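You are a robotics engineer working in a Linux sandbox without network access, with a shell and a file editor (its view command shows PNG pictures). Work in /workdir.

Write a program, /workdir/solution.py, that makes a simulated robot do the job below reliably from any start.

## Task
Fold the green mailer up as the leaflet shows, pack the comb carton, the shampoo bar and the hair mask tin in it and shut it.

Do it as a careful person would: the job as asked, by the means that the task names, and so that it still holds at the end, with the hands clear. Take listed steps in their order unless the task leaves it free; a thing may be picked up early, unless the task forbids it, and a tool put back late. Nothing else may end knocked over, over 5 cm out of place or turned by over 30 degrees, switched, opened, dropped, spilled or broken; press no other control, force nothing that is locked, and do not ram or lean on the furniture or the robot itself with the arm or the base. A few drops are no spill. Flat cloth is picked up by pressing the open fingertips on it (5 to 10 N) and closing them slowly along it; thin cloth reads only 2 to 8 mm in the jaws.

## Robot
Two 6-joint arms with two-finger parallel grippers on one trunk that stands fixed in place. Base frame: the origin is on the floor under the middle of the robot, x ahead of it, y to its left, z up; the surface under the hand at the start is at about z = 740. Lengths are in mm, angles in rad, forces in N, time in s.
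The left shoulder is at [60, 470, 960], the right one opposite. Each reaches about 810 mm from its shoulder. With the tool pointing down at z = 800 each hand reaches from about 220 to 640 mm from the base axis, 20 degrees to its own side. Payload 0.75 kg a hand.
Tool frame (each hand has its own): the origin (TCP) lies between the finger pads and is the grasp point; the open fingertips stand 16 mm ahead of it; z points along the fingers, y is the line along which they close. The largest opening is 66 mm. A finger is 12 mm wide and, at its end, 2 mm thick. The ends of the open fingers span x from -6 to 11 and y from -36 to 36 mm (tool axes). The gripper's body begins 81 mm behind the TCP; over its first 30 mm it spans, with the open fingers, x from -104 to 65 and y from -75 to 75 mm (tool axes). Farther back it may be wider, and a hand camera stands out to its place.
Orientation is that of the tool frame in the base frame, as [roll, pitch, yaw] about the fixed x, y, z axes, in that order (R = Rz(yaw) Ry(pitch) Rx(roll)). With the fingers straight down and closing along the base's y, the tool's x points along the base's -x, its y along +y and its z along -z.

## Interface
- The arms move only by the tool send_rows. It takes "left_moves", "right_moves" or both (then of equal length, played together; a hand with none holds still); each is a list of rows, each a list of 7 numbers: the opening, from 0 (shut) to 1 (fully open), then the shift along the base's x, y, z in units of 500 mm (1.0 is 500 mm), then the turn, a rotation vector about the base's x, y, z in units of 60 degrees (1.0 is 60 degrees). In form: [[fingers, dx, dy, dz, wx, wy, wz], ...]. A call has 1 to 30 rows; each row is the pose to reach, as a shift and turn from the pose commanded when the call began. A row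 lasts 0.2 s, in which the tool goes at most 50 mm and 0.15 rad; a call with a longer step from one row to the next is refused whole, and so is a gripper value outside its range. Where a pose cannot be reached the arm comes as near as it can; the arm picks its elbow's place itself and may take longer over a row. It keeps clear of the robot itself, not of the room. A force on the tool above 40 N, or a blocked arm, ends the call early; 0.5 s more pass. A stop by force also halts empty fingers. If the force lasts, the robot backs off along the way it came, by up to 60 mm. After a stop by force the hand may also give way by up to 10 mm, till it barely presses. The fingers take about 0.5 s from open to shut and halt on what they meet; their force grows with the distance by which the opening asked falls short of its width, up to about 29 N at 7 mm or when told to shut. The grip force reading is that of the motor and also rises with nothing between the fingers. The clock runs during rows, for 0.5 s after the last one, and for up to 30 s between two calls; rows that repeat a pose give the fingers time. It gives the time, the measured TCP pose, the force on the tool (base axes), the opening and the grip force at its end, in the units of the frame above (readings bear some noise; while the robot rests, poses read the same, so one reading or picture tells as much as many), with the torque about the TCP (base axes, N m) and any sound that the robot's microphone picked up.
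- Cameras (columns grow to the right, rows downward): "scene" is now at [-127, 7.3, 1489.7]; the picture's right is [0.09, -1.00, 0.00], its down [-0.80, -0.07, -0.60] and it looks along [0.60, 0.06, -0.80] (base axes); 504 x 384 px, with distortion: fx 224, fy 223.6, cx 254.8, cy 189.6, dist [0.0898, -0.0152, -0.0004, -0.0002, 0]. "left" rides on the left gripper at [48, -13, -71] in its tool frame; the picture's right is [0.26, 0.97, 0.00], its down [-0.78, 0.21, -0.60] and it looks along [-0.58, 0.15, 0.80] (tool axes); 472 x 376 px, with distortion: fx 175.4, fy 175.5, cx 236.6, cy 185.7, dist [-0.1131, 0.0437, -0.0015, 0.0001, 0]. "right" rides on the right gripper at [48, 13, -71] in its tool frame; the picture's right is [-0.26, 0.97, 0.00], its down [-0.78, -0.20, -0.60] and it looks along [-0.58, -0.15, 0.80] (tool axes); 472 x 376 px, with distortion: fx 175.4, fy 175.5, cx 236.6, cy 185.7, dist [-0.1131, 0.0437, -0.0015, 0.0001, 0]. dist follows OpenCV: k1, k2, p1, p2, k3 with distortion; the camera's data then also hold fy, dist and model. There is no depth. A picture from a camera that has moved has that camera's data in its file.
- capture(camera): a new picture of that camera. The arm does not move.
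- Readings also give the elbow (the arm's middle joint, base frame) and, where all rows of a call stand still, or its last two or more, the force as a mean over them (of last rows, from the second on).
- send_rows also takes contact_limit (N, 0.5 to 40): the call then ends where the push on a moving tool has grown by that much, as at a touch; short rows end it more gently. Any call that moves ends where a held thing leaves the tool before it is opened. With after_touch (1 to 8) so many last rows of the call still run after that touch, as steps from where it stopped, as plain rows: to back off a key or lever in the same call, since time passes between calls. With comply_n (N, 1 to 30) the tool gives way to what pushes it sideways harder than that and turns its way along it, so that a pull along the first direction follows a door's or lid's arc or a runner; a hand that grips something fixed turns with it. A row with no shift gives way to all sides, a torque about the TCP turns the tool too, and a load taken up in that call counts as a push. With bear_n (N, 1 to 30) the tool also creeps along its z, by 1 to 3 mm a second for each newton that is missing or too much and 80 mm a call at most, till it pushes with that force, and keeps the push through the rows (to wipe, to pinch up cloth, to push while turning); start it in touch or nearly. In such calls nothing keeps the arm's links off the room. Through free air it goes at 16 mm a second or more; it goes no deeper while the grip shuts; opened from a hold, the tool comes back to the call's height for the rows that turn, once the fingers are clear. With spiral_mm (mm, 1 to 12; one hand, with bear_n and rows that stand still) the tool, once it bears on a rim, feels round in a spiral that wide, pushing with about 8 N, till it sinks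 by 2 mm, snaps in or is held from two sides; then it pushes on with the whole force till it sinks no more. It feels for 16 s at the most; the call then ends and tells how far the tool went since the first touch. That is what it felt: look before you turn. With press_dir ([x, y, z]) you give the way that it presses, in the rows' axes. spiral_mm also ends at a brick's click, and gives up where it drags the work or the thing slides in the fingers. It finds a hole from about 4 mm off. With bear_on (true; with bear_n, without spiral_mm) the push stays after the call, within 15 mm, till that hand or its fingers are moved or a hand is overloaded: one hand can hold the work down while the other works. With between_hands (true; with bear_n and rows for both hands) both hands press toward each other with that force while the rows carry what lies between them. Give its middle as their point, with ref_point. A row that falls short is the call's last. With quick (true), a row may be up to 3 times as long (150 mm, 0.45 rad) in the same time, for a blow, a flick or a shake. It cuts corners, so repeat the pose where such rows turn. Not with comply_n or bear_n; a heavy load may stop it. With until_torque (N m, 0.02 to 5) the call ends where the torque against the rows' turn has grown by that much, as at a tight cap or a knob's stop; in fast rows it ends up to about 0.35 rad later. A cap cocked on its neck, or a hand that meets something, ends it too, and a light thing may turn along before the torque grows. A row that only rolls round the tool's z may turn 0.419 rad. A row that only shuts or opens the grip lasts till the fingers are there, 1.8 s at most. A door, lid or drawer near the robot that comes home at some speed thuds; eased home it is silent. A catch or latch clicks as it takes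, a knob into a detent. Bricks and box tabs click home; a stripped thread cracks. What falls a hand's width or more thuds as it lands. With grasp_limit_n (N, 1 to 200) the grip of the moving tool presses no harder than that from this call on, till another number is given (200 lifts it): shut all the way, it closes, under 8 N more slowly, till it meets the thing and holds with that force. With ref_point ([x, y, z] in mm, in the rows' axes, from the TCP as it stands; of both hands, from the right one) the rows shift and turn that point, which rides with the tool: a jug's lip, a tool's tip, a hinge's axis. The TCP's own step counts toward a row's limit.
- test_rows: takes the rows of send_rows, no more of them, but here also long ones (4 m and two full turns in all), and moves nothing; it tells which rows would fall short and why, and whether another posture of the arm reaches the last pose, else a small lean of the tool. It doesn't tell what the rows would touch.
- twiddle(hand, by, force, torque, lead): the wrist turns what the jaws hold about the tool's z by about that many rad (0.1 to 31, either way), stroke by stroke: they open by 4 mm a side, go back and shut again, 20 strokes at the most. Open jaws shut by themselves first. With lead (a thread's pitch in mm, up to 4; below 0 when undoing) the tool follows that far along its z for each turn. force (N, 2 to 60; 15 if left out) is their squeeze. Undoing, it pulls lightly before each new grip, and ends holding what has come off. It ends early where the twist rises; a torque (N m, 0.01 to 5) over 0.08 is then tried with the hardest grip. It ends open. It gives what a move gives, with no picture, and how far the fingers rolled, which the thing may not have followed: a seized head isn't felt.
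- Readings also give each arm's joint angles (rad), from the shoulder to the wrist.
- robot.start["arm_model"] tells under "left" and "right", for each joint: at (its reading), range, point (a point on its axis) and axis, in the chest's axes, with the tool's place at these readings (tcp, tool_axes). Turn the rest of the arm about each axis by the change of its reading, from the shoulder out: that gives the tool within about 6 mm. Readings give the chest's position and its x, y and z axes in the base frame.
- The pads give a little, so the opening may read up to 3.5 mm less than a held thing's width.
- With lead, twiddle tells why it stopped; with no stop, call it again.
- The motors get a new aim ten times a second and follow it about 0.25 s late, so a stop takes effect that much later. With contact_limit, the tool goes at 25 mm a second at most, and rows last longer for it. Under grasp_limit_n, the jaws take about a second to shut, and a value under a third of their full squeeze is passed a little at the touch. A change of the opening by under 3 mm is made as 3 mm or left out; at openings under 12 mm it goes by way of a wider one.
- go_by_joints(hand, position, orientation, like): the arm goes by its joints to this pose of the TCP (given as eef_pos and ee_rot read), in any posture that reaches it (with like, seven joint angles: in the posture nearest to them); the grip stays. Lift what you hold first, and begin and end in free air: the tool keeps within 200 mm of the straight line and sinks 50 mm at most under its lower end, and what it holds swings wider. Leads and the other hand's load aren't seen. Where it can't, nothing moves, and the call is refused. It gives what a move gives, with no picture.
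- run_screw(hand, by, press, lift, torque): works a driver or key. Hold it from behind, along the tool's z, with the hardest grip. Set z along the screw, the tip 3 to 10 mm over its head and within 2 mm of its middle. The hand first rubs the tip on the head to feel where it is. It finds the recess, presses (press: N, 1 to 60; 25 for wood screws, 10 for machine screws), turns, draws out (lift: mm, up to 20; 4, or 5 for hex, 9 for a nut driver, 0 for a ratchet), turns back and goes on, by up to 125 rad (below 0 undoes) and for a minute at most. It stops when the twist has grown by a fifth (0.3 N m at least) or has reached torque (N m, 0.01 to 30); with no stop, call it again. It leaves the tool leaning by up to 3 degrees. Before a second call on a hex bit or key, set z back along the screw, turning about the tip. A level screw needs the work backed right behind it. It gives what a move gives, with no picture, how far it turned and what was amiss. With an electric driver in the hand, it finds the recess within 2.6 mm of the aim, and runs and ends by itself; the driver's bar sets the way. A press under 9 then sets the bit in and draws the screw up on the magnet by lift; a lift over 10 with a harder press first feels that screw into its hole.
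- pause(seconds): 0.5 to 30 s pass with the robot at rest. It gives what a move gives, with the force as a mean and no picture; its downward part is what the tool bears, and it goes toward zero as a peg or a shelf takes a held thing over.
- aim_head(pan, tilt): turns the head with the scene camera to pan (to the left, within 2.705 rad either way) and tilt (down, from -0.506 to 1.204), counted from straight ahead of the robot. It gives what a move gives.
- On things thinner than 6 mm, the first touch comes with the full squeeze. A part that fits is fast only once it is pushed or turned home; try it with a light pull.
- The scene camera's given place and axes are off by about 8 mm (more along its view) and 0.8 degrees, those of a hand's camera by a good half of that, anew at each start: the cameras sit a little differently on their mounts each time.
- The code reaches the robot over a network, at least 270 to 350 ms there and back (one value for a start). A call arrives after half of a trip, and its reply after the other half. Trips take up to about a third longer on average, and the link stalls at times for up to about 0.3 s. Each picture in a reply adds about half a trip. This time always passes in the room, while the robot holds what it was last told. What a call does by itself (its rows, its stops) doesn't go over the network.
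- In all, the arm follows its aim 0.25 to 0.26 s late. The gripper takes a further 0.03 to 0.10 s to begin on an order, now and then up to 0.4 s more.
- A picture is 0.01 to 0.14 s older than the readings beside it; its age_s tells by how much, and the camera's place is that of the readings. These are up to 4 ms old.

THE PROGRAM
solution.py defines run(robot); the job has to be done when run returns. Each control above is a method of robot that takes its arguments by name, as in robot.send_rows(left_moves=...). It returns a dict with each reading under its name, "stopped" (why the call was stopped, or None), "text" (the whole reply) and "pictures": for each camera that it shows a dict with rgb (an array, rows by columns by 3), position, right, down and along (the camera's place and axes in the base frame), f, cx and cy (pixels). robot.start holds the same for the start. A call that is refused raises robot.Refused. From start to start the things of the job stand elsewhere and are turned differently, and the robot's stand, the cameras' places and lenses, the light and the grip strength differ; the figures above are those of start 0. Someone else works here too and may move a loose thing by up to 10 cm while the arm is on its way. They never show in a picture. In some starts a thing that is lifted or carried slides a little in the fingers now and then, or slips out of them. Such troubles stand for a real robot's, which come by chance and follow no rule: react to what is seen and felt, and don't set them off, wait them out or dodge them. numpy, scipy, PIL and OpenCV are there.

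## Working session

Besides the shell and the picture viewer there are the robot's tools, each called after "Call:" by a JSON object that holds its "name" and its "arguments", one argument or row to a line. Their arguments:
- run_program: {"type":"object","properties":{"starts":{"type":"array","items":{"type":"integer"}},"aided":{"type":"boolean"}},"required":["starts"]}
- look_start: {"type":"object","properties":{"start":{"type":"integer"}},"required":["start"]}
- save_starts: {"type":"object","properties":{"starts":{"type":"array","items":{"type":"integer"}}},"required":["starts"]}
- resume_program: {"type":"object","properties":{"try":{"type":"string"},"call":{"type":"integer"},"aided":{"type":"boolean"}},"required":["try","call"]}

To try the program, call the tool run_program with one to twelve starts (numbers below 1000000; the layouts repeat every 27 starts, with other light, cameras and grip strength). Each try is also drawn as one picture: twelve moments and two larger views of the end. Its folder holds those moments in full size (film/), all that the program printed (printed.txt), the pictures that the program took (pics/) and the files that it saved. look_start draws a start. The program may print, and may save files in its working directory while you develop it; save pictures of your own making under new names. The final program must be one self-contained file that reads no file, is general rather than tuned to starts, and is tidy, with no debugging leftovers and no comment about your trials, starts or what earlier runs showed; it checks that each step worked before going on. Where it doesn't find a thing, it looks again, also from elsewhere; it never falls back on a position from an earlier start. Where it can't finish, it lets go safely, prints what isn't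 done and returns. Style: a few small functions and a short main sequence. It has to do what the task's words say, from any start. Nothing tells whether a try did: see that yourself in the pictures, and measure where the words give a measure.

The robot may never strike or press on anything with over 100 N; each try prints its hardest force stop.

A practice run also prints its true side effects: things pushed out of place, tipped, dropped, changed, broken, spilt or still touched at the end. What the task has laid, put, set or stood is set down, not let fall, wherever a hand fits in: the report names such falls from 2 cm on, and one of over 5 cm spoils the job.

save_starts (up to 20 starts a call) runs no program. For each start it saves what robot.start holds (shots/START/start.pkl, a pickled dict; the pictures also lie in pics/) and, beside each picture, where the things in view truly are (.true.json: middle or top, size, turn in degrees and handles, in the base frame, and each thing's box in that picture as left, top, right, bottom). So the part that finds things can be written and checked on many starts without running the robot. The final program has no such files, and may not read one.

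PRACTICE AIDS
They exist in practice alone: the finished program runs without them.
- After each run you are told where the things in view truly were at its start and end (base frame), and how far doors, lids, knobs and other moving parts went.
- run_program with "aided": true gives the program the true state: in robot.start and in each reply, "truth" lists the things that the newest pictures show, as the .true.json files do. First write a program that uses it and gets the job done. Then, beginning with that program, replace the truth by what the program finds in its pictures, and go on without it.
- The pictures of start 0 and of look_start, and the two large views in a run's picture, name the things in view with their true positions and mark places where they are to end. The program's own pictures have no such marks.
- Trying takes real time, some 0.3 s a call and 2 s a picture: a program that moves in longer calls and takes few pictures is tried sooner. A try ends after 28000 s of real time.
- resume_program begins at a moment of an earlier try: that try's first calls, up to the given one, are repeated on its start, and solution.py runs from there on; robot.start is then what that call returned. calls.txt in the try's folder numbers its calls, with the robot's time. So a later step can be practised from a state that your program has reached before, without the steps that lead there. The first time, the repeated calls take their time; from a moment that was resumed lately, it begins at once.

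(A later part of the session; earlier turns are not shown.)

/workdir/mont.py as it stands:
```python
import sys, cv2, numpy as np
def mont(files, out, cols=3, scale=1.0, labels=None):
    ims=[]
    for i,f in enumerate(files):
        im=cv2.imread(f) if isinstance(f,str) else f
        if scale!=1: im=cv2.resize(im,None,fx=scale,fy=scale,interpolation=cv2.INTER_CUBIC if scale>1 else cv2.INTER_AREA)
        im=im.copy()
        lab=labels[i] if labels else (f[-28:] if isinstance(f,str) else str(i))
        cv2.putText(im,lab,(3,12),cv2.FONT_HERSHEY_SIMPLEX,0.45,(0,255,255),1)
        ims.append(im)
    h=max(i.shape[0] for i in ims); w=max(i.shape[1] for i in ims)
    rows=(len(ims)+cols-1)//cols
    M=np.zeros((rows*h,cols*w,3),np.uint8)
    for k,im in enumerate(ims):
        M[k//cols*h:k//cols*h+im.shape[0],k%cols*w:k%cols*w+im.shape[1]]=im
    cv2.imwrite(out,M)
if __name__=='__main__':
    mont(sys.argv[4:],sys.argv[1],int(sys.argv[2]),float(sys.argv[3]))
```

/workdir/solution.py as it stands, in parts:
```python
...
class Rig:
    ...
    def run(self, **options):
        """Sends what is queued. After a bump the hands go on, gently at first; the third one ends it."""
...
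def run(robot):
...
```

View /workdir/v/a.png

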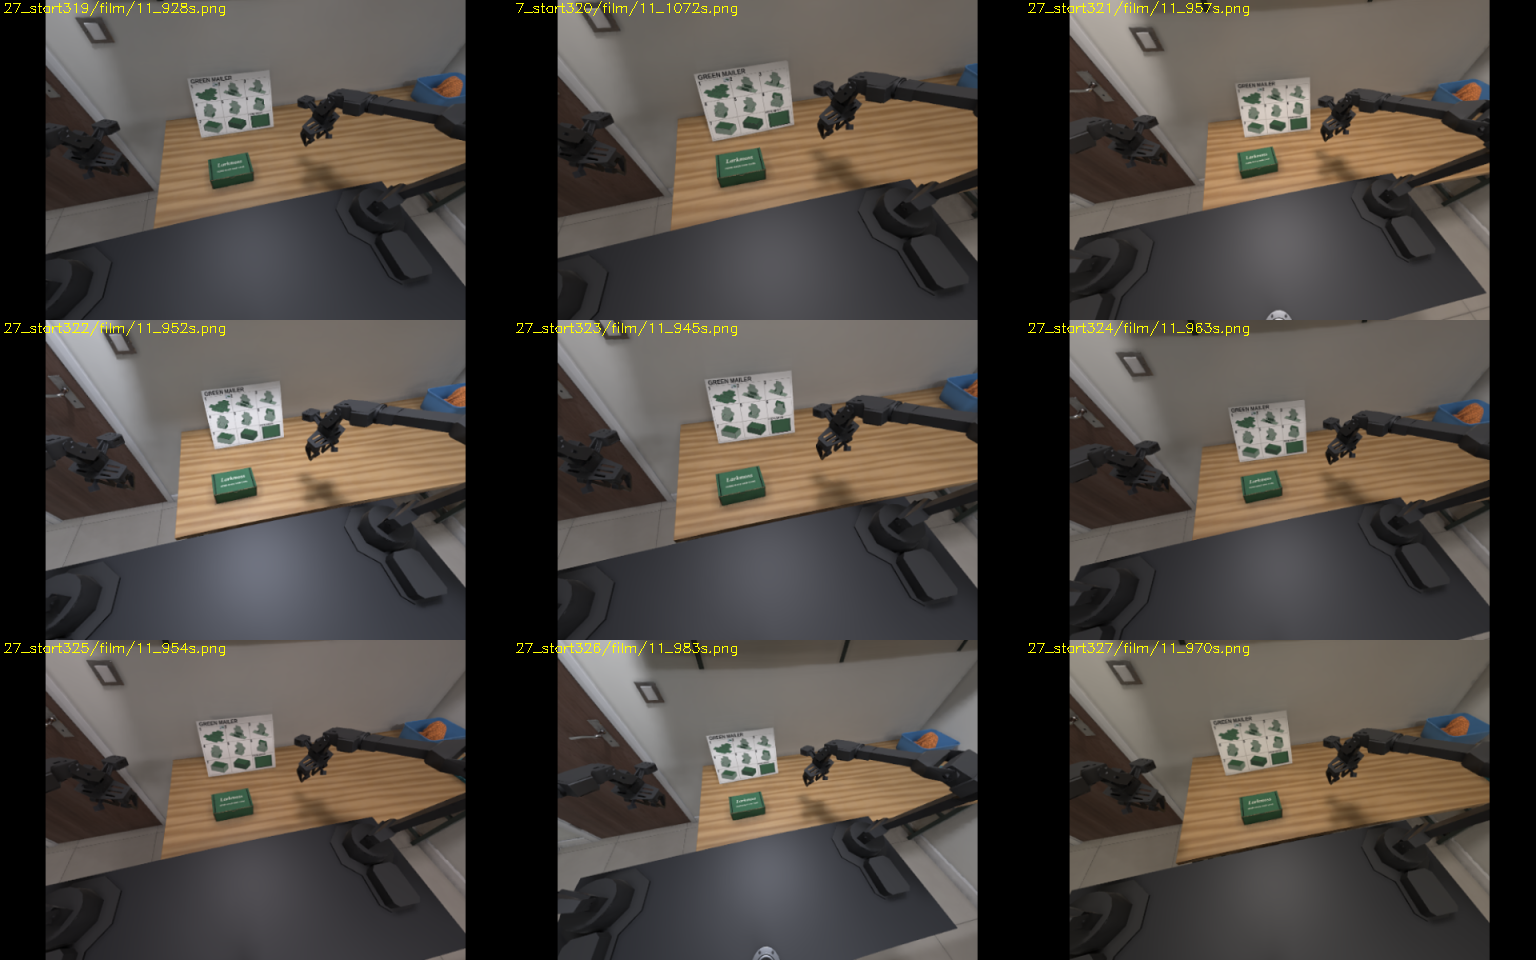

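Call:
{"name": "run_program", "arguments": {
  "starts": [328,329,330,331,332,333,334,335,336]
}}

```text
start 328: the program ran to its end; ended at 953 s after 310 calls; force stops 0; side effects: none; picture: runs/128_start328/film.png
truly, at the start (base frame, mm): green mailer middle [336.0, -100.0, 741.0], turned -71.0 degrees; comb carton middle [578.0, 148.0, 748.0], turned -115.0 degrees; green mailer inside top [340.0, -98.0, 743.0], turned -71.0 degrees; shampoo bar middle [340.0, 215.0, 750.0], turned 106.0 degrees; hair mask tin middle [505.0, 261.0, 749.0], turned 81.0 degrees; green mailer front wall middle [247.0, -131.0, 741.0], turned to 0.0 degrees (shut 90.0, open 0.0); green mailer back wall middle [426.0, -68.0, 741.0], turned to -0.0 degrees (shut 90.0, open 0.0); green mailer right outer wall middle [379.0, -221.0, 741.0], turned to -0.0 degrees (shut 90.0, open 0.0); green mailer right front ear middle [287.0, -240.0, 741.0], turned to -0.0 degrees (shut 90.0, open 0.0); green mailer left outer wall middle [294.0, 22.0, 741.0], turned to -0.0 degrees (shut 90.0, open 0.0); green mailer right back ear middle [463.0, -179.0, 741.0], turned to 0.0 degrees (shut 90.0, open 0.0); green mailer right wall top middle [392.0, -258.0, 741.0], turned to 0.0 degrees (shut 90.0, open 0.0); green mailer left front ear middle [210.0, -20.0, 741.0], turned to -0.0 degrees (shut 90.0, open 0.0); green mailer left back ear middle [386.0, 41.0, 741.0], turned to 0.0 degrees (shut 90.0, open 0.0); green mailer left wall top middle [281.0, 59.0, 741.0], turned to 0.0 degrees (shut 90.0, open 0.0); green mailer right inner wall middle [404.0, -294.0, 741.0], turned to 0.0 degrees (shut 90.0, open 0.0)
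truly, at the end (base frame, mm): green mailer right wall top middle [420.0, -108.0, 813.0], turned to 89.8 degrees (shut 90.0, open 0.0); green mailer right outer wall middle [420.0, -112.0, 777.0], turned to 89.6 degrees (shut 90.0, open 0.0); green mailer left wall top middle [414.0, 72.0, 812.0], turned to 94.3 degrees (shut 90.0, open 0.0); green mailer right inner wall middle [420.0, -104.0, 778.0], turned to 89.6 degrees (shut 90.0, open 0.0); green mailer left outer wall middle [414.0, 75.0, 777.0], turned to 89.6 degrees (shut 90.0, open 0.0); green mailer lid middle [417.0, -18.0, 810.0], turned to 91.2 degrees (shut 90.0, open 0.0); green mailer front wall middle [358.0, -20.0, 777.0], turned to 89.3 degrees (shut 90.0, open 0.0)
truly, parts that move: green mailer front wall turns from 90 (shut) to 0 (open) degrees: 0 at the start, 0 to 158.8 on the way, 89.3 at the end; green mailer back wall turns from 90 (shut) to 0 (open) degrees: -0 at the start, -0.4 to 92.3 on the way, 91.1 at the end; green mailer right outer wall turns from 90 (shut) to 0 (open) degrees: -0 at the start, -0 to 90.3 on the way, 89.6 at the end; green mailer right front ear turns from 90 (shut) to 0 (open) degrees: -0 at the start, -69.2 to 122.2 on the way, 89.5 at the end; green mailer left outer wall turns from 90 (shut) to 0 (open) degrees: -0 at the start, -0 to 90.3 on the way, 89.6 at the end; green mailer right back ear turns from 90 (shut) to 0 (open) degrees: 0 at the start, 0 to 161.7 on the way, 89.5 at the end; green mailer right wall top turns from 90 (shut) to 0 (open) degrees: 0 at the start, 0 to 97.8 on the way, 89.8 at the end; green mailer left front ear turns from 90 (shut) to 0 (open) degrees: -0 at the start, -69.2 to 122.8 on the way, 89.5 at the end
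The mailer is folded, packed and shut.

start 329: the program ran to its end; ended at 881 s after 285 calls; force stops 0; side effects: none; picture: runs/128_start329/film.png
truly, at the start (base frame, mm): green mailer middle [307.0, -153.0, 741.0], turned -118.0 degrees; comb carton middle [555.0, -45.0, 748.0], turned 176.0 degrees; green mailer inside top [311.0, -155.0, 743.0], turned -118.0 degrees; shampoo bar middle [333.0, 109.0, 750.0], turned 79.0 degrees; hair mask tin middle [502.0, 80.0, 749.0], turned 101.0 degrees; green mailer lid middle [473.0, -241.0, 741.0], turned to -0.0 degrees (shut 90.0, open 0.0); green mailer right lid wing middle [422.0, -337.0, 741.0], turned to 0.0 degrees (shut 90.0, open 0.0); green mailer back wall middle [391.0, -198.0, 741.0], turned to -0.0 degrees (shut 90.0, open 0.0); green mailer right back ear middle [335.0, -300.0, 741.0], turned to 0.0 degrees (shut 90.0, open 0.0); green mailer tuck flap middle [552.0, -283.0, 741.0], turned to -0.0 degrees (shut 90.0, open 0.0); green mailer left lid wing middle [524.0, -145.0, 741.0], turned to 0.0 degrees (shut 90.0, open 0.0); green mailer left back ear middle [444.0, -94.0, 741.0], turned to 0.0 degrees (shut 90.0, open 0.0); green mailer right outer wall middle [247.0, -267.0, 741.0], turned to -0.0 degrees (shut 90.0, open 0.0); green mailer left front ear middle [279.0, -7.0, 741.0], turned to -0.0 degrees (shut 90.0, open 0.0); green mailer right wall top middle [228.0, -302.0, 741.0], turned to 0.0 degrees (shut 90.0, open 0.0); green mailer left inner wall middle [404.0, 29.0, 741.0], turned to 0.0 degrees (shut 90.0, open 0.0)
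truly, at the end (base frame, mm): green mailer right wall top middle [420.0, -104.0, 812.0], turned to 91.5 degrees (shut 90.0, open 0.0); green mailer right outer wall middle [420.0, -107.0, 777.0], turned to 89.6 degrees (shut 90.0, open 0.0); green mailer right inner wall middle [420.0, -100.0, 777.0], turned to 88.0 degrees (shut 90.0, open 0.0); green mailer left wall top middle [409.0, 76.0, 812.0], turned to 94.8 degrees (shut 90.0, open 0.0); green mailer left outer wall middle [409.0, 80.0, 777.0], turned to 89.7 degrees (shut 90.0, open 0.0); green mailer left inner wall middle [409.0, 73.0, 777.0], turned to 85.4 degrees (shut 90.0, open 0.0); green mailer lid middle [415.0, -14.0, 810.0], turned to 91.2 degrees (shut 90.0, open 0.0); green mailer front wall middle [355.0, -17.0, 777.0], turned to 89.3 degrees (shut 90.0, open 0.0)
truly, parts that move: green mailer lid turns from 90 (shut) to 0 (open) degrees: -0 at the start, -3.2 to 91.2 on the way, 91.2 at the end; green mailer right lid wing turns from 90 (shut) to 0 (open) degrees: 0 at the start, -1.5 to 172 on the way, 98.6 at the end; green mailer back wall turns from 90 (shut) to 0 (open) degrees: -0 at the start, -0.3 to 92.3 on the way, 91.1 at the end; green mailer right back ear turns from 90 (shut) to 0 (open) degrees: 0 at the start, 0 to 160.1 on the way, 89.5 at the end; green mailer tuck flap turns from 90 (shut) to 0 (open) degrees: -0 at the start, -0 to 116.7 on the way, 88.4 at the end; green mailer left lid wing turns from 90 (shut) to 0 (open) degrees: 0 at the start, 0 to 172 on the way, 98.6 at the end; green mailer left back ear turns from 90 (shut) to 0 (open) degrees: 0 at the start, 0 to 103.8 on the way, 89.5 at the end; green mailer right outer wall turns from 90 (shut) to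 0 (open) degrees: -0 at the start, -0.1 to 90.3 on the way, 89.6 at the end
The mailer is folded, packed and shut.

start 330: the program ran to its end; ended at 969 s after 311 calls; force stops 0; side effects: none; picture: runs/128_start330/film.png
truly, at the start (base frame, mm): green mailer middle [330.0, -105.0, 741.0], turned -90.0 degrees; comb carton middle [405.0, 205.0, 748.0], turned -58.0 degrees; green mailer inside top [334.0, -105.0, 743.0], turned -90.0 degrees; shampoo bar middle [301.0, 189.0, 750.0], turned -109.0 degrees; hair mask tin middle [598.0, 231.0, 749.0], turned 55.0 degrees; green mailer left inner wall middle [331.0, 101.0, 741.0], turned to 0.0 degrees (shut 90.0, open 0.0); green mailer left wall top middle [331.0, 63.0, 741.0], turned to 0.0 degrees (shut 90.0, open 0.0); green mailer back wall middle [425.0, -105.0, 741.0], turned to -0.0 degrees (shut 90.0, open 0.0); green mailer left outer wall middle [331.0, 24.0, 741.0], turned to -0.0 degrees (shut 90.0, open 0.0); green mailer front wall middle [236.0, -105.0, 741.0], turned to 0.0 degrees (shut 90.0, open 0.0); green mailer left back ear middle [424.0, 11.0, 741.0], turned to 0.0 degrees (shut 90.0, open 0.0); green mailer left front ear middle [238.0, 12.0, 741.0], turned to -0.0 degrees (shut 90.0, open 0.0); green mailer right outer wall middle [330.0, -234.0, 741.0], turned to -0.0 degrees (shut 90.0, open 0.0); green mailer right back ear middle [423.0, -222.0, 741.0], turned to 0.0 degrees (shut 90.0, open 0.0); green mailer lid middle [518.0, -106.0, 741.0], turned to -0.0 degrees (shut 90.0, open 0.0); green mailer right front ear middle [237.0, -221.0, 741.0], turned to -0.0 degrees (shut 90.0, open 0.0)
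truly, at the end (base frame, mm): green mailer right wall top middle [409.0, -104.0, 813.0], turned to 89.4 degrees (shut 90.0, open 0.0); green mailer right outer wall middle [409.0, -107.0, 777.0], turned to 89.6 degrees (shut 90.0, open 0.0); green mailer left wall top middle [407.0, 76.0, 812.0], turned to 91.1 degrees (shut 90.0, open 0.0); green mailer right inner wall middle [409.0, -100.0, 778.0], turned to 90.1 degrees (shut 90.0, open 0.0); green mailer left outer wall middle [407.0, 80.0, 777.0], turned to 89.6 degrees (shut 90.0, open 0.0); green mailer left inner wall middle [407.0, 73.0, 777.0], turned to 88.3 degrees (shut 90.0, open 0.0); green mailer lid middle [408.0, -14.0, 810.0], turned to 91.3 degrees (shut 90.0, open 0.0); green mailer front wall middle [348.0, -14.0, 777.0], turned to 89.3 degrees (shut 90.0, open 0.0)
truly, parts that move: green mailer left inner wall turns from 90 (shut) to 0 (open) degrees: 0 at the start, 0 to 108.9 on the way, 88.3 at the end; green mailer left wall top turns from 90 (shut) to 0 (open) degrees: 0 at the start, 0 to 98.9 on the way, 91.1 at the end; green mailer back wall turns from 90 (shut) to 0 (open) degrees: -0 at the start, -0.4 to 92.3 on the way, 91 at the end; green mailer left outer wall turns from 90 (shut) to 0 (open) degrees: -0 at the start, -0 to 90.4 on the way, 89.6 at the end; green mailer front wall turns from 90 (shut) to 0 (open) degrees: 0 at the start, 0 to 160.2 on the way, 89.3 at the end; green mailer left back ear turns from 90 (shut) to 0 (open) degrees: 0 at the start, 0 to 111.2 on the way, 89.5 at the end; green mailer left front ear turns from 90 (shut) to 0 (open) degrees: -0 at the start, -73.9 to 127.5 on the way, 89.5 at the end; green mailer right outer wall turns from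 90 (shut) to 0 (open) degrees: -0 at the start, -0.1 to 90.3 on the way, 89.6 at the end
The mailer is folded, packed and shut.

start 331: the program ran to its end; ended at 927 s after 303 calls; force stops 2, the hardest at 45 N; side effects: none; picture: runs/128_start331/film.png
truly, at the start (base frame, mm): green mailer middle [299.0, -259.0, 741.0], turned -106.0 degrees; comb carton middle [603.0, -47.0, 748.0], turned 1.0 degrees; green mailer inside top [303.0, -260.0, 743.0], turned -106.0 degrees; shampoo bar middle [407.0, 65.0, 750.0], turned -90.0 degrees; hair mask tin middle [457.0, -37.0, 749.0], turned -37.0 degrees; green mailer left inner wall middle [356.0, -61.0, 741.0], turned to 0.0 degrees (shut 90.0, open 0.0); green mailer left wall top middle [345.0, -97.0, 741.0], turned to 0.0 degrees (shut 90.0, open 0.0); green mailer left outer wall middle [335.0, -135.0, 741.0], turned to -0.0 degrees (shut 90.0, open 0.0); green mailer back wall middle [390.0, -285.0, 741.0], turned to -0.0 degrees (shut 90.0, open 0.0); green mailer left front ear middle [242.0, -121.0, 741.0], turned to -0.0 degrees (shut 90.0, open 0.0); green mailer left back ear middle [421.0, -173.0, 741.0], turned to 0.0 degrees (shut 90.0, open 0.0); green mailer lid middle [479.0, -311.0, 741.0], turned to -0.0 degrees (shut 90.0, open 0.0); green mailer right back ear middle [356.0, -396.0, 741.0], turned to 0.0 degrees (shut 90.0, open 0.0); green mailer right outer wall middle [263.0, -383.0, 741.0], turned to -0.0 degrees (shut 90.0, open 0.0); green mailer front wall middle [208.0, -233.0, 741.0], turned to 0.0 degrees (shut 90.0, open 0.0); green mailer left lid wing middle [509.0, -206.0, 741.0], turned to 0.0 degrees (shut 90.0, open 0.0)
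truly, at the end (base frame, mm): green mailer right wall top middle [408.0, -109.0, 813.0], turned to 89.5 degrees (shut 90.0, open 0.0); green mailer right outer wall middle [408.0, -112.0, 777.0], turned to 89.6 degrees (shut 90.0, open 0.0); green mailer right inner wall middle [408.0, -105.0, 778.0], turned to 89.9 degrees (shut 90.0, open 0.0); green mailer left wall top middle [413.0, 72.0, 812.0], turned to 93.8 degrees (shut 90.0, open 0.0); green mailer left outer wall middle [413.0, 75.0, 777.0], turned to 89.6 degrees (shut 90.0, open 0.0); green mailer left inner wall middle [413.0, 68.0, 777.0], turned to 85.6 degrees (shut 90.0, open 0.0); green mailer lid middle [411.0, -18.0, 810.0], turned to 91.2 degrees (shut 90.0, open 0.0); green mailer front wall middle [351.0, -17.0, 777.0], turned to 89.3 degrees (shut 90.0, open 0.0)
truly, parts that move: green mailer left inner wall turns from 90 (shut) to 0 (open) degrees: 0 at the start, 0 to 110 on the way, 85.6 at the end; green mailer left wall top turns from 90 (shut) to 0 (open) degrees: 0 at the start, 0 to 98.1 on the way, 93.8 at the end; green mailer left outer wall turns from 90 (shut) to 0 (open) degrees: -0 at the start, -0 to 90.4 on the way, 89.6 at the end; green mailer back wall turns from 90 (shut) to 0 (open) degrees: -0 at the start, -0.1 to 92.3 on the way, 91.1 at the end; green mailer left front ear turns from 90 (shut) to 0 (open) degrees: -0 at the start, -74.1 to 127.6 on the way, 89.5 at the end; green mailer left back ear turns from 90 (shut) to 0 (open) degrees: 0 at the start, 0 to 109.5 on the way, 89.5 at the end; green mailer lid turns from 90 (shut) to 0 (open) degrees: -0 at the start, -3.7 to 91.3 on the way, 91.2 at the end; green mailer right back ear turns from 90 (shut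) to 0 (open) degrees: 0 at the start, 0 to 159.4 on the way, 89.5 at the end
The mailer is folded, packed and shut.

start 332: the program ran to its end; ended at 955 s after 311 calls; force stops 0; side effects: none; picture: runs/128_start332/film.png
truly, at the start (base frame, mm): green mailer middle [353.0, -99.0, 741.0], turned -116.0 degrees; comb carton middle [586.0, 181.0, 748.0], turned -138.0 degrees; green mailer inside top [357.0, -101.0, 743.0], turned -116.0 degrees; shampoo bar middle [316.0, 224.0, 750.0], turned 36.0 degrees; hair mask tin middle [472.0, 226.0, 749.0], turned 7.0 degrees; green mailer left inner wall middle [445.0, 85.0, 741.0], turned to 0.0 degrees (shut 90.0, open 0.0); green mailer left wall top middle [428.0, 51.0, 741.0], turned to 0.0 degrees (shut 90.0, open 0.0); green mailer left front ear middle [322.0, 46.0, 741.0], turned to -0.0 degrees (shut 90.0, open 0.0); green mailer left outer wall middle [411.0, 16.0, 741.0], turned to -0.0 degrees (shut 90.0, open 0.0); green mailer front wall middle [269.0, -57.0, 741.0], turned to 0.0 degrees (shut 90.0, open 0.0); green mailer right front ear middle [218.0, -162.0, 741.0], turned to -0.0 degrees (shut 90.0, open 0.0); green mailer right outer wall middle [296.0, -215.0, 741.0], turned to -0.0 degrees (shut 90.0, open 0.0); green mailer left back ear middle [488.0, -36.0, 741.0], turned to 0.0 degrees (shut 90.0, open 0.0); green mailer back wall middle [438.0, -141.0, 741.0], turned to -0.0 degrees (shut 90.0, open 0.0); green mailer right wall top middle [278.0, -249.0, 741.0], turned to 0.0 degrees (shut 90.0, open 0.0); green mailer right back ear middle [385.0, -245.0, 741.0], turned to 0.0 degrees (shut 90.0, open 0.0)
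truly, at the end (base frame, mm): green mailer right wall top middle [415.0, -104.0, 812.0], turned to 91.2 degrees (shut 90.0, open 0.0); green mailer right outer wall middle [415.0, -108.0, 777.0], turned to 89.6 degrees (shut 90.0, open 0.0); green mailer left wall top middle [406.0, 76.0, 812.0], turned to 94.8 degrees (shut 90.0, open 0.0); green mailer right inner wall middle [415.0, -101.0, 777.0], turned to 88.3 degrees (shut 90.0, open 0.0); green mailer left outer wall middle [406.0, 79.0, 777.0], turned to 89.7 degrees (shut 90.0, open 0.0); green mailer left inner wall middle [407.0, 73.0, 777.0], turned to 85.4 degrees (shut 90.0, open 0.0); green mailer left lid wing middle [408.0, 64.0, 784.0], turned to 98.7 degrees (shut 90.0, open 0.0); green mailer lid middle [411.0, -14.0, 810.0], turned to 91.2 degrees (shut 90.0, open 0.0); green mailer front wall middle [351.0, -17.0, 777.0], turned to 89.3 degrees (shut 90.0, open 0.0)
truly, parts that move: green mailer left inner wall turns from 90 (shut) to 0 (open) degrees: 0 at the start, 0 to 108.8 on the way, 85.4 at the end; green mailer left wall top turns from 90 (shut) to 0 (open) degrees: 0 at the start, 0 to 99 on the way, 94.8 at the end; green mailer left front ear turns from 90 (shut) to 0 (open) degrees: -0 at the start, -72.1 to 127.2 on the way, 89.5 at the end; green mailer left outer wall turns from 90 (shut) to 0 (open) degrees: -0 at the start, -0 to 90.3 on the way, 89.7 at the end; green mailer front wall turns from 90 (shut) to 0 (open) degrees: 0 at the start, 0 to 159.6 on the way, 89.3 at the end; green mailer right front ear turns from 90 (shut) to 0 (open) degrees: -0 at the start, -72.1 to 123.7 on the way, 89.5 at the end; green mailer right outer wall turns from 90 (shut) to 0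 (open) degrees: -0 at the start, -0 to 90.3 on the way, 89.6 at the end; green mailer left back ear turns from 90 (shut) to 0 (open) degrees: 0 at the start, 0 to 107.1 on the way, 89.5 at the end
The mailer is folded, packed and shut.

start 333: the program ran to its end; ended at 954 s after 305 calls; force stops 0; side effects: none; picture: runs/128_start333/film.png
truly, at the start (base frame, mm): green mailer middle [345.0, -78.0, 741.0], turned -98.0 degrees; comb carton middle [568.0, 249.0, 748.0], turned 157.0 degrees; green mailer inside top [349.0, -79.0, 743.0], turned -98.0 degrees; shampoo bar middle [432.0, 245.0, 750.0], turned 174.0 degrees; hair mask tin middle [485.0, 117.0, 749.0], turned -18.0 degrees; green mailer front wall middle [252.0, -65.0, 741.0], turned to 0.0 degrees (shut 90.0, open 0.0); green mailer left front ear middle [269.0, 50.0, 741.0], turned to -0.0 degrees (shut 90.0, open 0.0); green mailer right front ear middle [236.0, -180.0, 741.0], turned to -0.0 degrees (shut 90.0, open 0.0); green mailer left outer wall middle [363.0, 50.0, 741.0], turned to -0.0 degrees (shut 90.0, open 0.0); green mailer right outer wall middle [327.0, -206.0, 741.0], turned to -0.0 degrees (shut 90.0, open 0.0); green mailer back wall middle [439.0, -91.0, 741.0], turned to -0.0 degrees (shut 90.0, open 0.0); green mailer left wall top middle [368.0, 88.0, 741.0], turned to 0.0 degrees (shut 90.0, open 0.0); green mailer right wall top middle [322.0, -244.0, 741.0], turned to 0.0 degrees (shut 90.0, open 0.0); green mailer left back ear middle [453.0, 24.0, 741.0], turned to 0.0 degrees (shut 90.0, open 0.0); green mailer right back ear middle [421.0, -206.0, 741.0], turned to 0.0 degrees (shut 90.0, open 0.0); green mailer left inner wall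 middle [374.0, 126.0, 741.0], turned to 0.0 degrees (shut 90.0, open 0.0)
truly, at the end (base frame, mm): green mailer right wall top middle [416.0, -108.0, 813.0], turned to 89.0 degrees (shut 90.0, open 0.0); green mailer right outer wall middle [416.0, -111.0, 777.0], turned to 89.6 degrees (shut 90.0, open 0.0); green mailer right inner wall middle [416.0, -104.0, 778.0], turned to 90.4 degrees (shut 90.0, open 0.0); green mailer left wall top middle [411.0, 72.0, 812.0], turned to 94.8 degrees (shut 90.0, open 0.0); green mailer left outer wall middle [411.0, 76.0, 777.0], turned to 89.6 degrees (shut 90.0, open 0.0); green mailer lid middle [414.0, -18.0, 810.0], turned to 91.2 degrees (shut 90.0, open 0.0); green mailer front wall middle [354.0, -19.0, 777.0], turned to 89.3 degrees (shut 90.0, open 0.0)
truly, parts that move: green mailer front wall turns from 90 (shut) to 0 (open) degrees: 0 at the start, 0 to 158.7 on the way, 89.3 at the end; green mailer left front ear turns from 90 (shut) to 0 (open) degrees: -0 at the start, -68.7 to 121.6 on the way, 89.5 at the end; green mailer right front ear turns from 90 (shut) to 0 (open) degrees: -0 at the start, -68.7 to 123 on the way, 89.5 at the end; green mailer left outer wall turns from 90 (shut) to 0 (open) degrees: -0 at the start, -0 to 90.3 on the way, 89.6 at the end; green mailer right outer wall turns from 90 (shut) to 0 (open) degrees: -0 at the start, -0 to 90.3 on the way, 89.6 at the end; green mailer back wall turns from 90 (shut) to 0 (open) degrees: -0 at the start, -0.2 to 92.4 on the way, 91.1 at the end; green mailer left wall top turns from 90 (shut) to 0 (open) degrees: 0 at the start, 0 to 98.1 on the way, 94.8 at the end; green mailer right wall top turns from 90 (shut) to 0 (open)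 degrees: 0 at the start, 0 to 96.8 on the way, 89 at the end
The mailer is folded, packed and shut.

start 334: the program ran to its end; ended at 980 s after 330 calls; force stops 0; side effects: none; picture: runs/128_start334/film.png
truly, at the start (base frame, mm): green mailer middle [327.0, -95.0, 741.0], turned -52.0 degrees; comb carton middle [444.0, 229.0, 748.0], turned -83.0 degrees; green mailer inside top [330.0, -92.0, 743.0], turned -52.0 degrees; shampoo bar middle [557.0, 222.0, 750.0], turned -52.0 degrees; hair mask tin middle [345.0, 185.0, 749.0], turned 160.0 degrees; green mailer back wall middle [402.0, -37.0, 741.0], turned to -0.0 degrees (shut 90.0, open 0.0); green mailer left back ear middle [329.0, 54.0, 741.0], turned to 0.0 degrees (shut 90.0, open 0.0); green mailer left outer wall middle [248.0, 7.0, 741.0], turned to -0.0 degrees (shut 90.0, open 0.0); green mailer front wall middle [253.0, -153.0, 741.0], turned to 0.0 degrees (shut 90.0, open 0.0); green mailer right back ear middle [472.0, -129.0, 741.0], turned to 0.0 degrees (shut 90.0, open 0.0); green mailer lid middle [475.0, 21.0, 741.0], turned to -0.0 degrees (shut 90.0, open 0.0); green mailer right outer wall middle [407.0, -196.0, 741.0], turned to -0.0 degrees (shut 90.0, open 0.0); green mailer left wall top middle [224.0, 37.0, 741.0], turned to 0.0 degrees (shut 90.0, open 0.0); green mailer left front ear middle [182.0, -61.0, 741.0], turned to -0.0 degrees (shut 90.0, open 0.0); green mailer left lid wing middle [408.0, 106.0, 741.0], turned to 0.0 degrees (shut 90.0, open 0.0); green mailer right wall top middle [431.0, -227.0, 741.0], turned to 0.0 degrees (shut 90.0, open 0.0)
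truly, at the end (base frame, mm): green mailer right wall top middle [411.0, -103.0, 812.0], turned to 91.4 degrees (shut 90.0, open 0.0); green mailer right outer wall middle [411.0, -107.0, 777.0], turned to 89.6 degrees (shut 90.0, open 0.0); green mailer right inner wall middle [411.0, -99.0, 777.0], turned to 88.0 degrees (shut 90.0, open 0.0); green mailer left wall top middle [410.0, 77.0, 812.0], turned to 94.0 degrees (shut 90.0, open 0.0); green mailer left outer wall middle [410.0, 80.0, 777.0], turned to 89.6 degrees (shut 90.0, open 0.0); green mailer left inner wall middle [410.0, 73.0, 777.0], turned to 85.4 degrees (shut 90.0, open 0.0); green mailer lid middle [411.0, -13.0, 810.0], turned to 91.2 degrees (shut 90.0, open 0.0); green mailer front wall middle [351.0, -14.0, 777.0], turned to 89.3 degrees (shut 90.0, open 0.0)
truly, parts that move: green mailer back wall turns from 90 (shut) to 0 (open) degrees: -0 at the start, -0.7 to 92.3 on the way, 91.1 at the end; green mailer left back ear turns from 90 (shut) to 0 (open) degrees: 0 at the start, 0 to 105.4 on the way, 89.5 at the end; green mailer left outer wall turns from 90 (shut) to 0 (open) degrees: -0 at the start, -0 to 90.4 on the way, 89.6 at the end; green mailer front wall turns from 90 (shut) to 0 (open) degrees: 0 at the start, -0.1 to 158.7 on the way, 89.3 at the end; green mailer right back ear turns from 90 (shut) to 0 (open) degrees: 0 at the start, 0 to 159.7 on the way, 89.5 at the end; green mailer lid turns from 90 (shut) to 0 (open) degrees: -0 at the start, -2.9 to 91.3 on the way, 91.2 at the end; green mailer right outer wall turns from 90 (shut) to 0 (open) degrees: -0 at the start, -0 to 90.3 on the way, 89.6 at the end; green mailer left wall top turns from 90 (shut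) to 0 (open) degrees: 0 at the start, 0 to 98.2 on the way, 94 at the end
The mailer is folded, packed and shut.

start 335: the program ran to its end; ended at 998 s after 333 calls; force stops 0; side effects: none; picture: runs/128_start335/film.png
truly, at the start (base frame, mm): green mailer middle [388.0, -117.0, 741.0], turned -119.0 degrees; comb carton middle [605.0, 161.0, 748.0], turned -67.0 degrees; green mailer inside top [391.0, -119.0, 743.0], turned -119.0 degrees; shampoo bar middle [366.0, 145.0, 750.0], turned -83.0 degrees; hair mask tin middle [497.0, 172.0, 749.0], turned 87.0 degrees; green mailer left front ear middle [362.0, 30.0, 741.0], turned to -0.0 degrees (shut 90.0, open 0.0); green mailer left inner wall middle [487.0, 64.0, 741.0], turned to 0.0 degrees (shut 90.0, open 0.0); green mailer front wall middle [305.0, -71.0, 741.0], turned to 0.0 degrees (shut 90.0, open 0.0); green mailer left wall top middle [468.0, 31.0, 741.0], turned to 0.0 degrees (shut 90.0, open 0.0); green mailer left outer wall middle [450.0, -3.0, 741.0], turned to -0.0 degrees (shut 90.0, open 0.0); green mailer right front ear middle [250.0, -174.0, 741.0], turned to -0.0 degrees (shut 90.0, open 0.0); green mailer right outer wall middle [326.0, -230.0, 741.0], turned to -0.0 degrees (shut 90.0, open 0.0); green mailer back wall middle [471.0, -162.0, 741.0], turned to -0.0 degrees (shut 90.0, open 0.0); green mailer right wall top middle [307.0, -264.0, 741.0], turned to 0.0 degrees (shut 90.0, open 0.0); green mailer right back ear middle [414.0, -263.0, 741.0], turned to 0.0 degrees (shut 90.0, open 0.0); green mailer left back ear middle [525.0, -59.0, 741.0], turned to 0.0 degrees (shut 90.0, open 0.0)
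truly, at the end (base frame, mm): green mailer right wall top middle [415.0, -103.0, 812.0], turned to 90.7 degrees (shut 90.0, open 0.0); green mailer left wall top middle [414.0, 77.0, 812.0], turned to 93.8 degrees (shut 90.0, open 0.0); green mailer right outer wall middle [415.0, -107.0, 777.0], turned to 89.6 degrees (shut 90.0, open 0.0); green mailer right inner wall middle [415.0, -99.0, 777.0], turned to 88.7 degrees (shut 90.0, open 0.0); green mailer left outer wall middle [414.0, 80.0, 777.0], turned to 89.6 degrees (shut 90.0, open 0.0); green mailer left inner wall middle [414.0, 73.0, 777.0], turned to 85.6 degrees (shut 90.0, open 0.0); green mailer lid middle [415.0, -13.0, 810.0], turned to 91.2 degrees (shut 90.0, open 0.0); green mailer front wall middle [355.0, -13.0, 777.0], turned to 89.3 degrees (shut 90.0, open 0.0)
truly, parts that move: green mailer left front ear turns from 90 (shut) to 0 (open) degrees: -0 at the start, -70.7 to 127.2 on the way, 89.5 at the end; green mailer left inner wall turns from 90 (shut) to 0 (open) degrees: 0 at the start, 0 to 108.2 on the way, 85.6 at the end; green mailer front wall turns from 90 (shut) to 0 (open) degrees: 0 at the start, 0 to 159.2 on the way, 89.3 at the end; green mailer left wall top turns from 90 (shut) to 0 (open) degrees: 0 at the start, 0 to 97.9 on the way, 93.8 at the end; green mailer left outer wall turns from 90 (shut) to 0 (open) degrees: -0 at the start, -0 to 90.3 on the way, 89.6 at the end; green mailer right front ear turns from 90 (shut) to 0 (open) degrees: -0 at the start, -70.7 to 124.2 on the way, 89.5 at the end; green mailer right outer wall turns from 90 (shut) to 0 (open) degrees: -0 at the start, -0 to 90.3 on the way, 89.6 at the end; green mailer back wall turns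 from 90 (shut) to 0 (open) degrees: -0 at the start, -0.6 to 92.3 on the way, 91.1 at the end
The mailer is folded, packed and shut.

start 336: the program ran to its end; ended at 1028 s after 322 calls; force stops 0; side effects: none; picture: runs/128_start336/film.png
truly, at the start (base frame, mm): green mailer middle [357.0, -157.0, 741.0], turned -117.0 degrees; comb carton middle [441.0, 167.0, 748.0], turned -130.0 degrees; green mailer inside top [361.0, -158.0, 743.0], turned -117.0 degrees; shampoo bar middle [594.0, 53.0, 750.0], turned -111.0 degrees; hair mask tin middle [321.0, 94.0, 749.0], turned -115.0 degrees; green mailer left front ear middle [328.0, -11.0, 741.0], turned to -0.0 degrees (shut 90.0, open 0.0); green mailer front wall middle [274.0, -114.0, 741.0], turned to 0.0 degrees (shut 90.0, open 0.0); green mailer left inner wall middle [452.0, 27.0, 741.0], turned to 0.0 degrees (shut 90.0, open 0.0); green mailer left wall top middle [434.0, -7.0, 741.0], turned to 0.0 degrees (shut 90.0, open 0.0); green mailer left outer wall middle [416.0, -42.0, 741.0], turned to -0.0 degrees (shut 90.0, open 0.0); green mailer back wall middle [442.0, -200.0, 741.0], turned to -0.0 degrees (shut 90.0, open 0.0); green mailer right front ear middle [221.0, -218.0, 741.0], turned to -0.0 degrees (shut 90.0, open 0.0); green mailer right outer wall middle [298.0, -271.0, 741.0], turned to -0.0 degrees (shut 90.0, open 0.0); green mailer left back ear middle [493.0, -96.0, 741.0], turned to 0.0 degrees (shut 90.0, open 0.0); green mailer right back ear middle [387.0, -303.0, 741.0], turned to 0.0 degrees (shut 90.0, open 0.0); green mailer right wall top middle [281.0, -306.0, 741.0], turned to 0.0 degrees (shut 90.0, open 0.0)
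truly, at the end (base frame, mm): green mailer right wall top middle [419.0, -104.0, 813.0], turned to 89.3 degrees (shut 90.0, open 0.0); green mailer right outer wall middle [419.0, -107.0, 777.0], turned to 89.6 degrees (shut 90.0, open 0.0); green mailer left wall top middle [406.0, 76.0, 812.0], turned to 93.8 degrees (shut 90.0, open 0.0); green mailer right inner wall middle [418.0, -100.0, 778.0], turned to 90.1 degrees (shut 90.0, open 0.0); green mailer left outer wall middle [406.0, 79.0, 777.0], turned to 89.6 degrees (shut 90.0, open 0.0); green mailer left inner wall middle [406.0, 72.0, 777.0], turned to 85.6 degrees (shut 90.0, open 0.0); green mailer lid middle [413.0, -14.0, 810.0], turned to 91.2 degrees (shut 90.0, open 0.0); green mailer front wall middle [353.0, -18.0, 777.0], turned to 89.3 degrees (shut 90.0, open 0.0)
truly, parts that move: green mailer left front ear turns from 90 (shut) to 0 (open) degrees: -0 at the start, -70.2 to 126.8 on the way, 89.5 at the end; green mailer front wall turns from 90 (shut) to 0 (open) degrees: 0 at the start, 0 to 159.1 on the way, 89.3 at the end; green mailer left inner wall turns from 90 (shut) to 0 (open) degrees: 0 at the start, 0 to 107.3 on the way, 85.6 at the end; green mailer left wall top turns from 90 (shut) to 0 (open) degrees: 0 at the start, 0 to 98.1 on the way, 93.8 at the end; green mailer left outer wall turns from 90 (shut) to 0 (open) degrees: -0 at the start, -0 to 90.3 on the way, 89.6 at the end; green mailer back wall turns from 90 (shut) to 0 (open) degrees: -0 at the start, -0.5 to 92.4 on the way, 91.1 at the end; green mailer right front ear turns from 90 (shut) to 0 (open) degrees: -0 at the start, -70.2 to 119.2 on the way, 89.5 at the end; green mailer right outer wall turns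 from 90 (shut) to 0 (open) degrees: -0 at the start, -0 to 90.3 on the way, 89.6 at the end
The mailer is folded, packed and shut.
```

```bash
cd /workdir && cmp solution.py final_v3.py && echo same && python3 mont.py v/a.png 3 0.8 runs/128_start*/film/11_*.png; ls runs/128_start331/pics | grep png | tr '\n' ' '; echo; grep -n -i "stop" runs/128_start331/calls.txt | head; head -5 runs/128_start331/calls.txt | cut -c1-300
```

```text
same
000_left.png 000_right.png 000_scene.png 005_scene.png 007_right.png 010_right.png 012_right.png 018_right.png 021_right.png 026_right.png 029_right.png 033_left.png 036_left.png 038_left.png 044_left.png 047_left.png 051_left.png 054_left.png 056_scene.png 057_scene.png 058_scene.png 059_scene.png 060_scene.png 062_right.png 074_right.png 076_right.png 088_right.png 099_left.png 101_right.png 109_left.png 110_right.png 112_left.png 113_right.png 121_left.png 122_right.png 127_left.png 128_right.png 135_left.png 136_right.png 139_left.png 140_right.png 144_left.png 145_right.png 148_left.png 149_right.png 158_left.png 159_right.png 165_left.png 166_right.png 171_left.png 172_right.png 179_left.png 180_right.png 186_left.png 187_right.png 202_left.png 203_right.png 205_left.png 206_right.png 210_left.png 211_right.png 213_left.png 214_right.png 218_left.png 219_right.png 222_left.png 223_right.png 232_left.png 233_right.png 237_left.png 238_right.png 250_left.png 251_right.png 255_left.png 256_right.png 259_left.png 260_right.png 266_right.png 271_left.png 272_right.png 279_right.png 281_right.png 287_left.png 288_right.png 295_right.png 301_left.png 302_right.png 311_left.png 312_right.png 329_left.png 330_right.png 341_left.png 342_right.png 351_left.png 352_right.png 
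1 2.8 s go_by_joints
2 4.3 s go_by_joints
3 5.7 s aim_head
4 6.0 s capture
5 8.5 s send_rows
```

View /workdir/v/a.png

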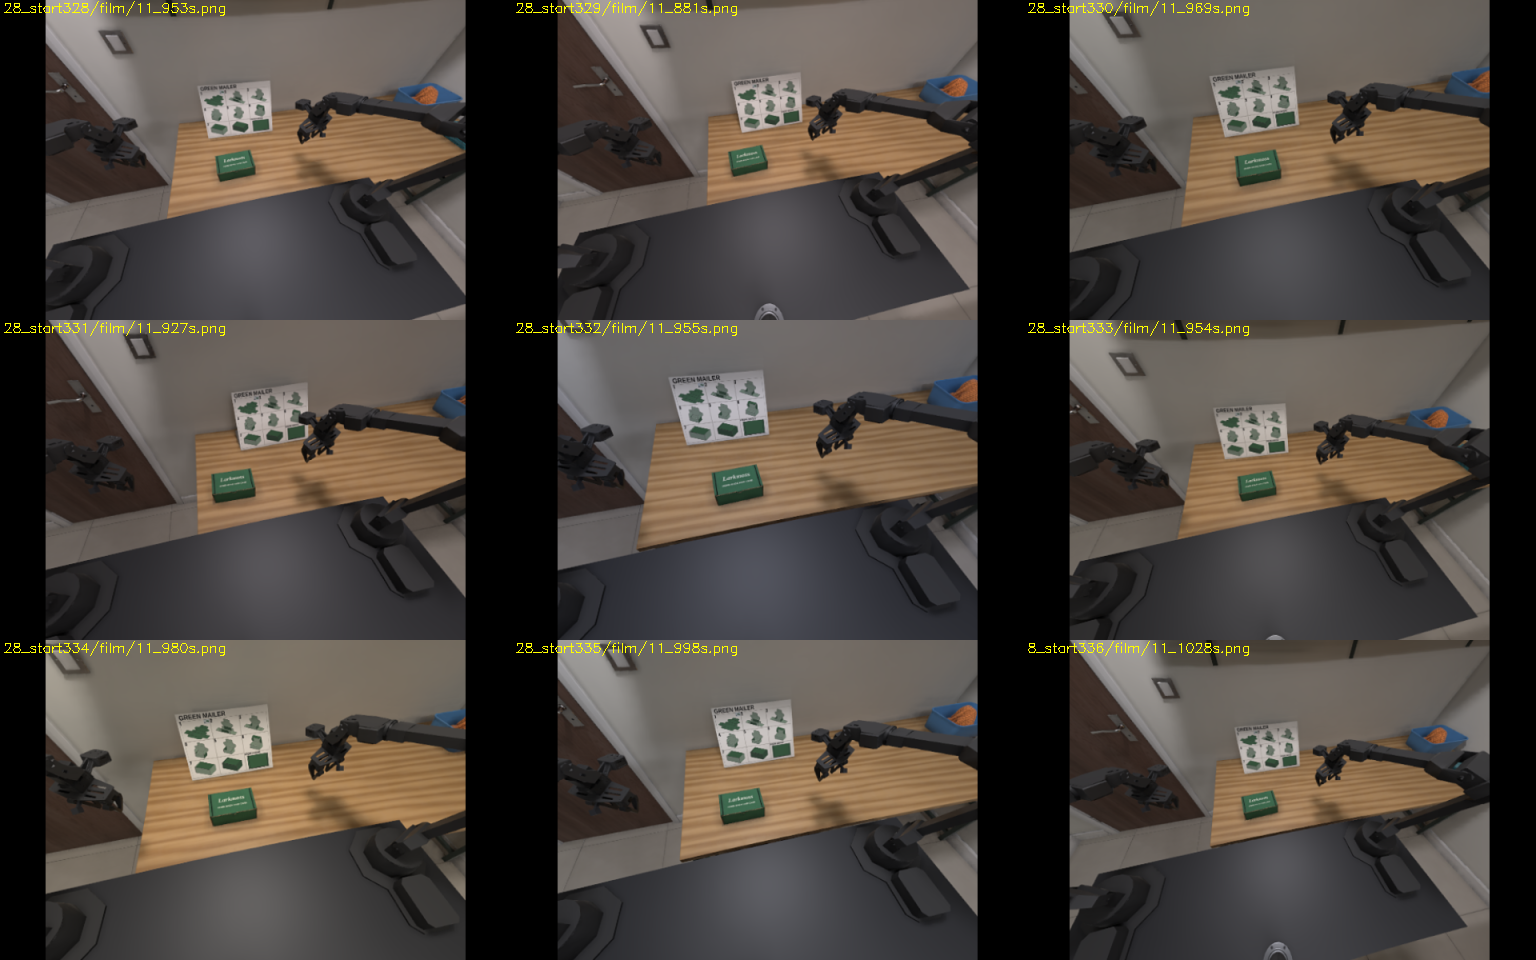

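View /workdir/runs/128_start331/film.png

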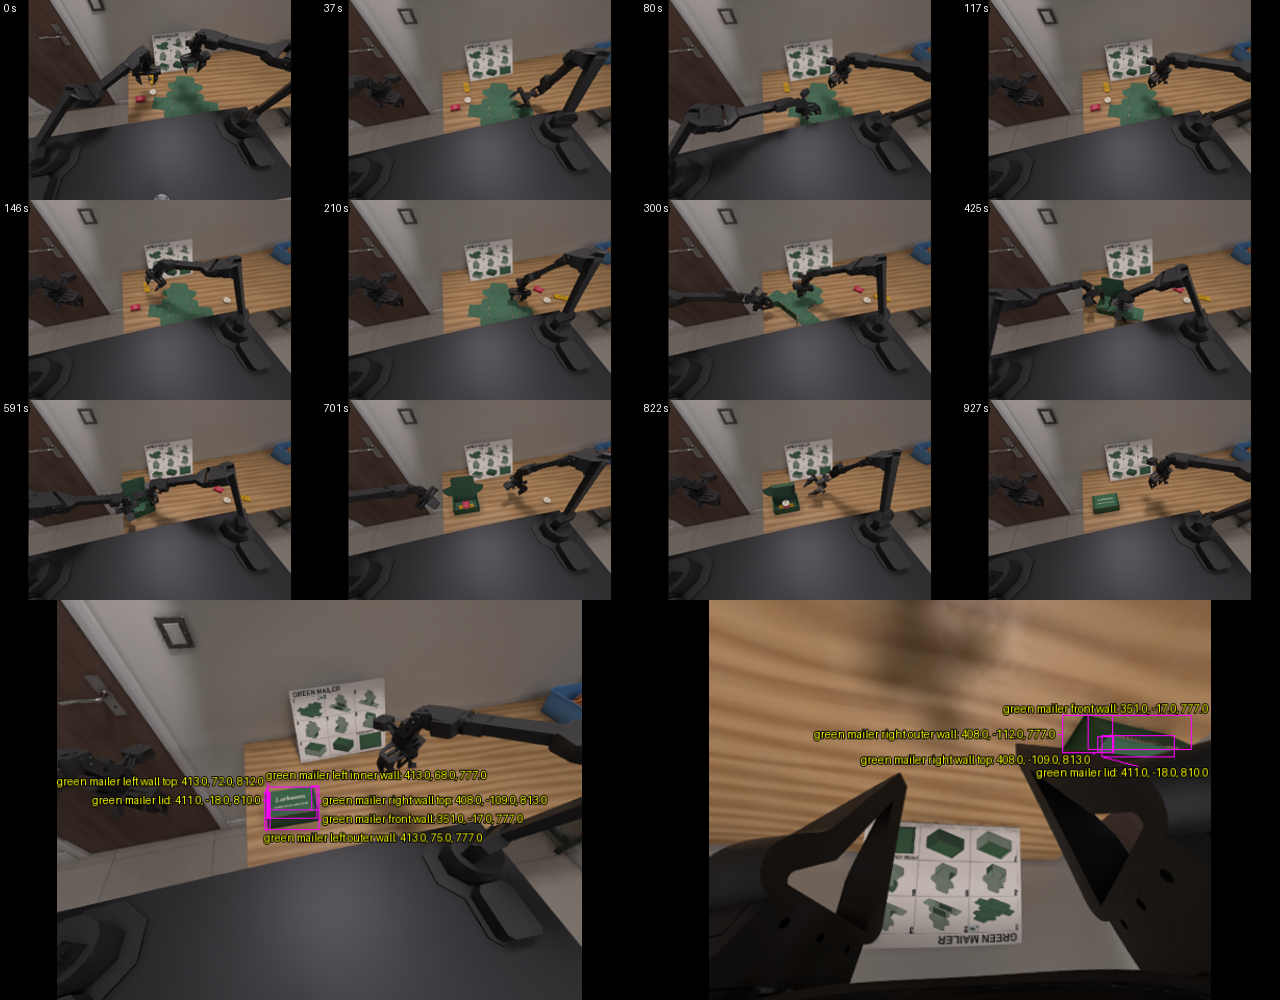

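```bash
cd /workdir && python3 - <<'E'
import glob,subprocess,os
ds=sorted(glob.glob('runs/127_start*'))+sorted(glob.glob('runs/128_start*'))
last=[];pre=[]
for d in ds:
    r=sorted(glob.glob(d+'/pics/*_right.png'))
    last.append(r[-1]); pre.append(r[-3])
subprocess.run(['python3','mont.py','v/a.png','6','0.6']+pre)
subprocess.run(['python3','mont.py','v/b.png','6','0.6']+last)
E
grep -n "^def " solution.py | sed -n '1,200p' | awk -F'[ (]' '{printf "%s ", $2}'
```

```text
require unit turn rot turn_vector frame pose small flat inv apply diff local slid raised apart mix between sin cos descend shoulder forward inverse margin true_tool true_camera sag_and_friction mirrored panel_table panel_poses outline_points camera_pose project sample colours wood_colour white_balance greenness rim_score grid find_rim fit_blank blank_from_hand rays_of green_border beyond placed fit_mailer inner_points search_mailer colour_mask rim_of find_good leaning parked view_pose by_joints joints_of blank_in_scene calibrate axes tip_at finger through peel_handle handle_grip take_handle under_front_wall raise_front_wall raise_back_wall swing_back raise_walls fold_back_ear fold_front_ear fold_ears at_side curl_side dip_inner_wall lock_side on_side press_side bring_to_left fold_left_side fold_right_side find clearance level_way plan_move holds grasp pick set_down shift draw_near free_of_goods store set_aside put_in height_in_box pack_good pack hold_wall crease_tuck at_wing fold_wing over_lid astride_tuck on_lid under_tuck reopen_lid steer_tuck hold_down while_held_down press_lid shut_lid shut let_go run 
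```

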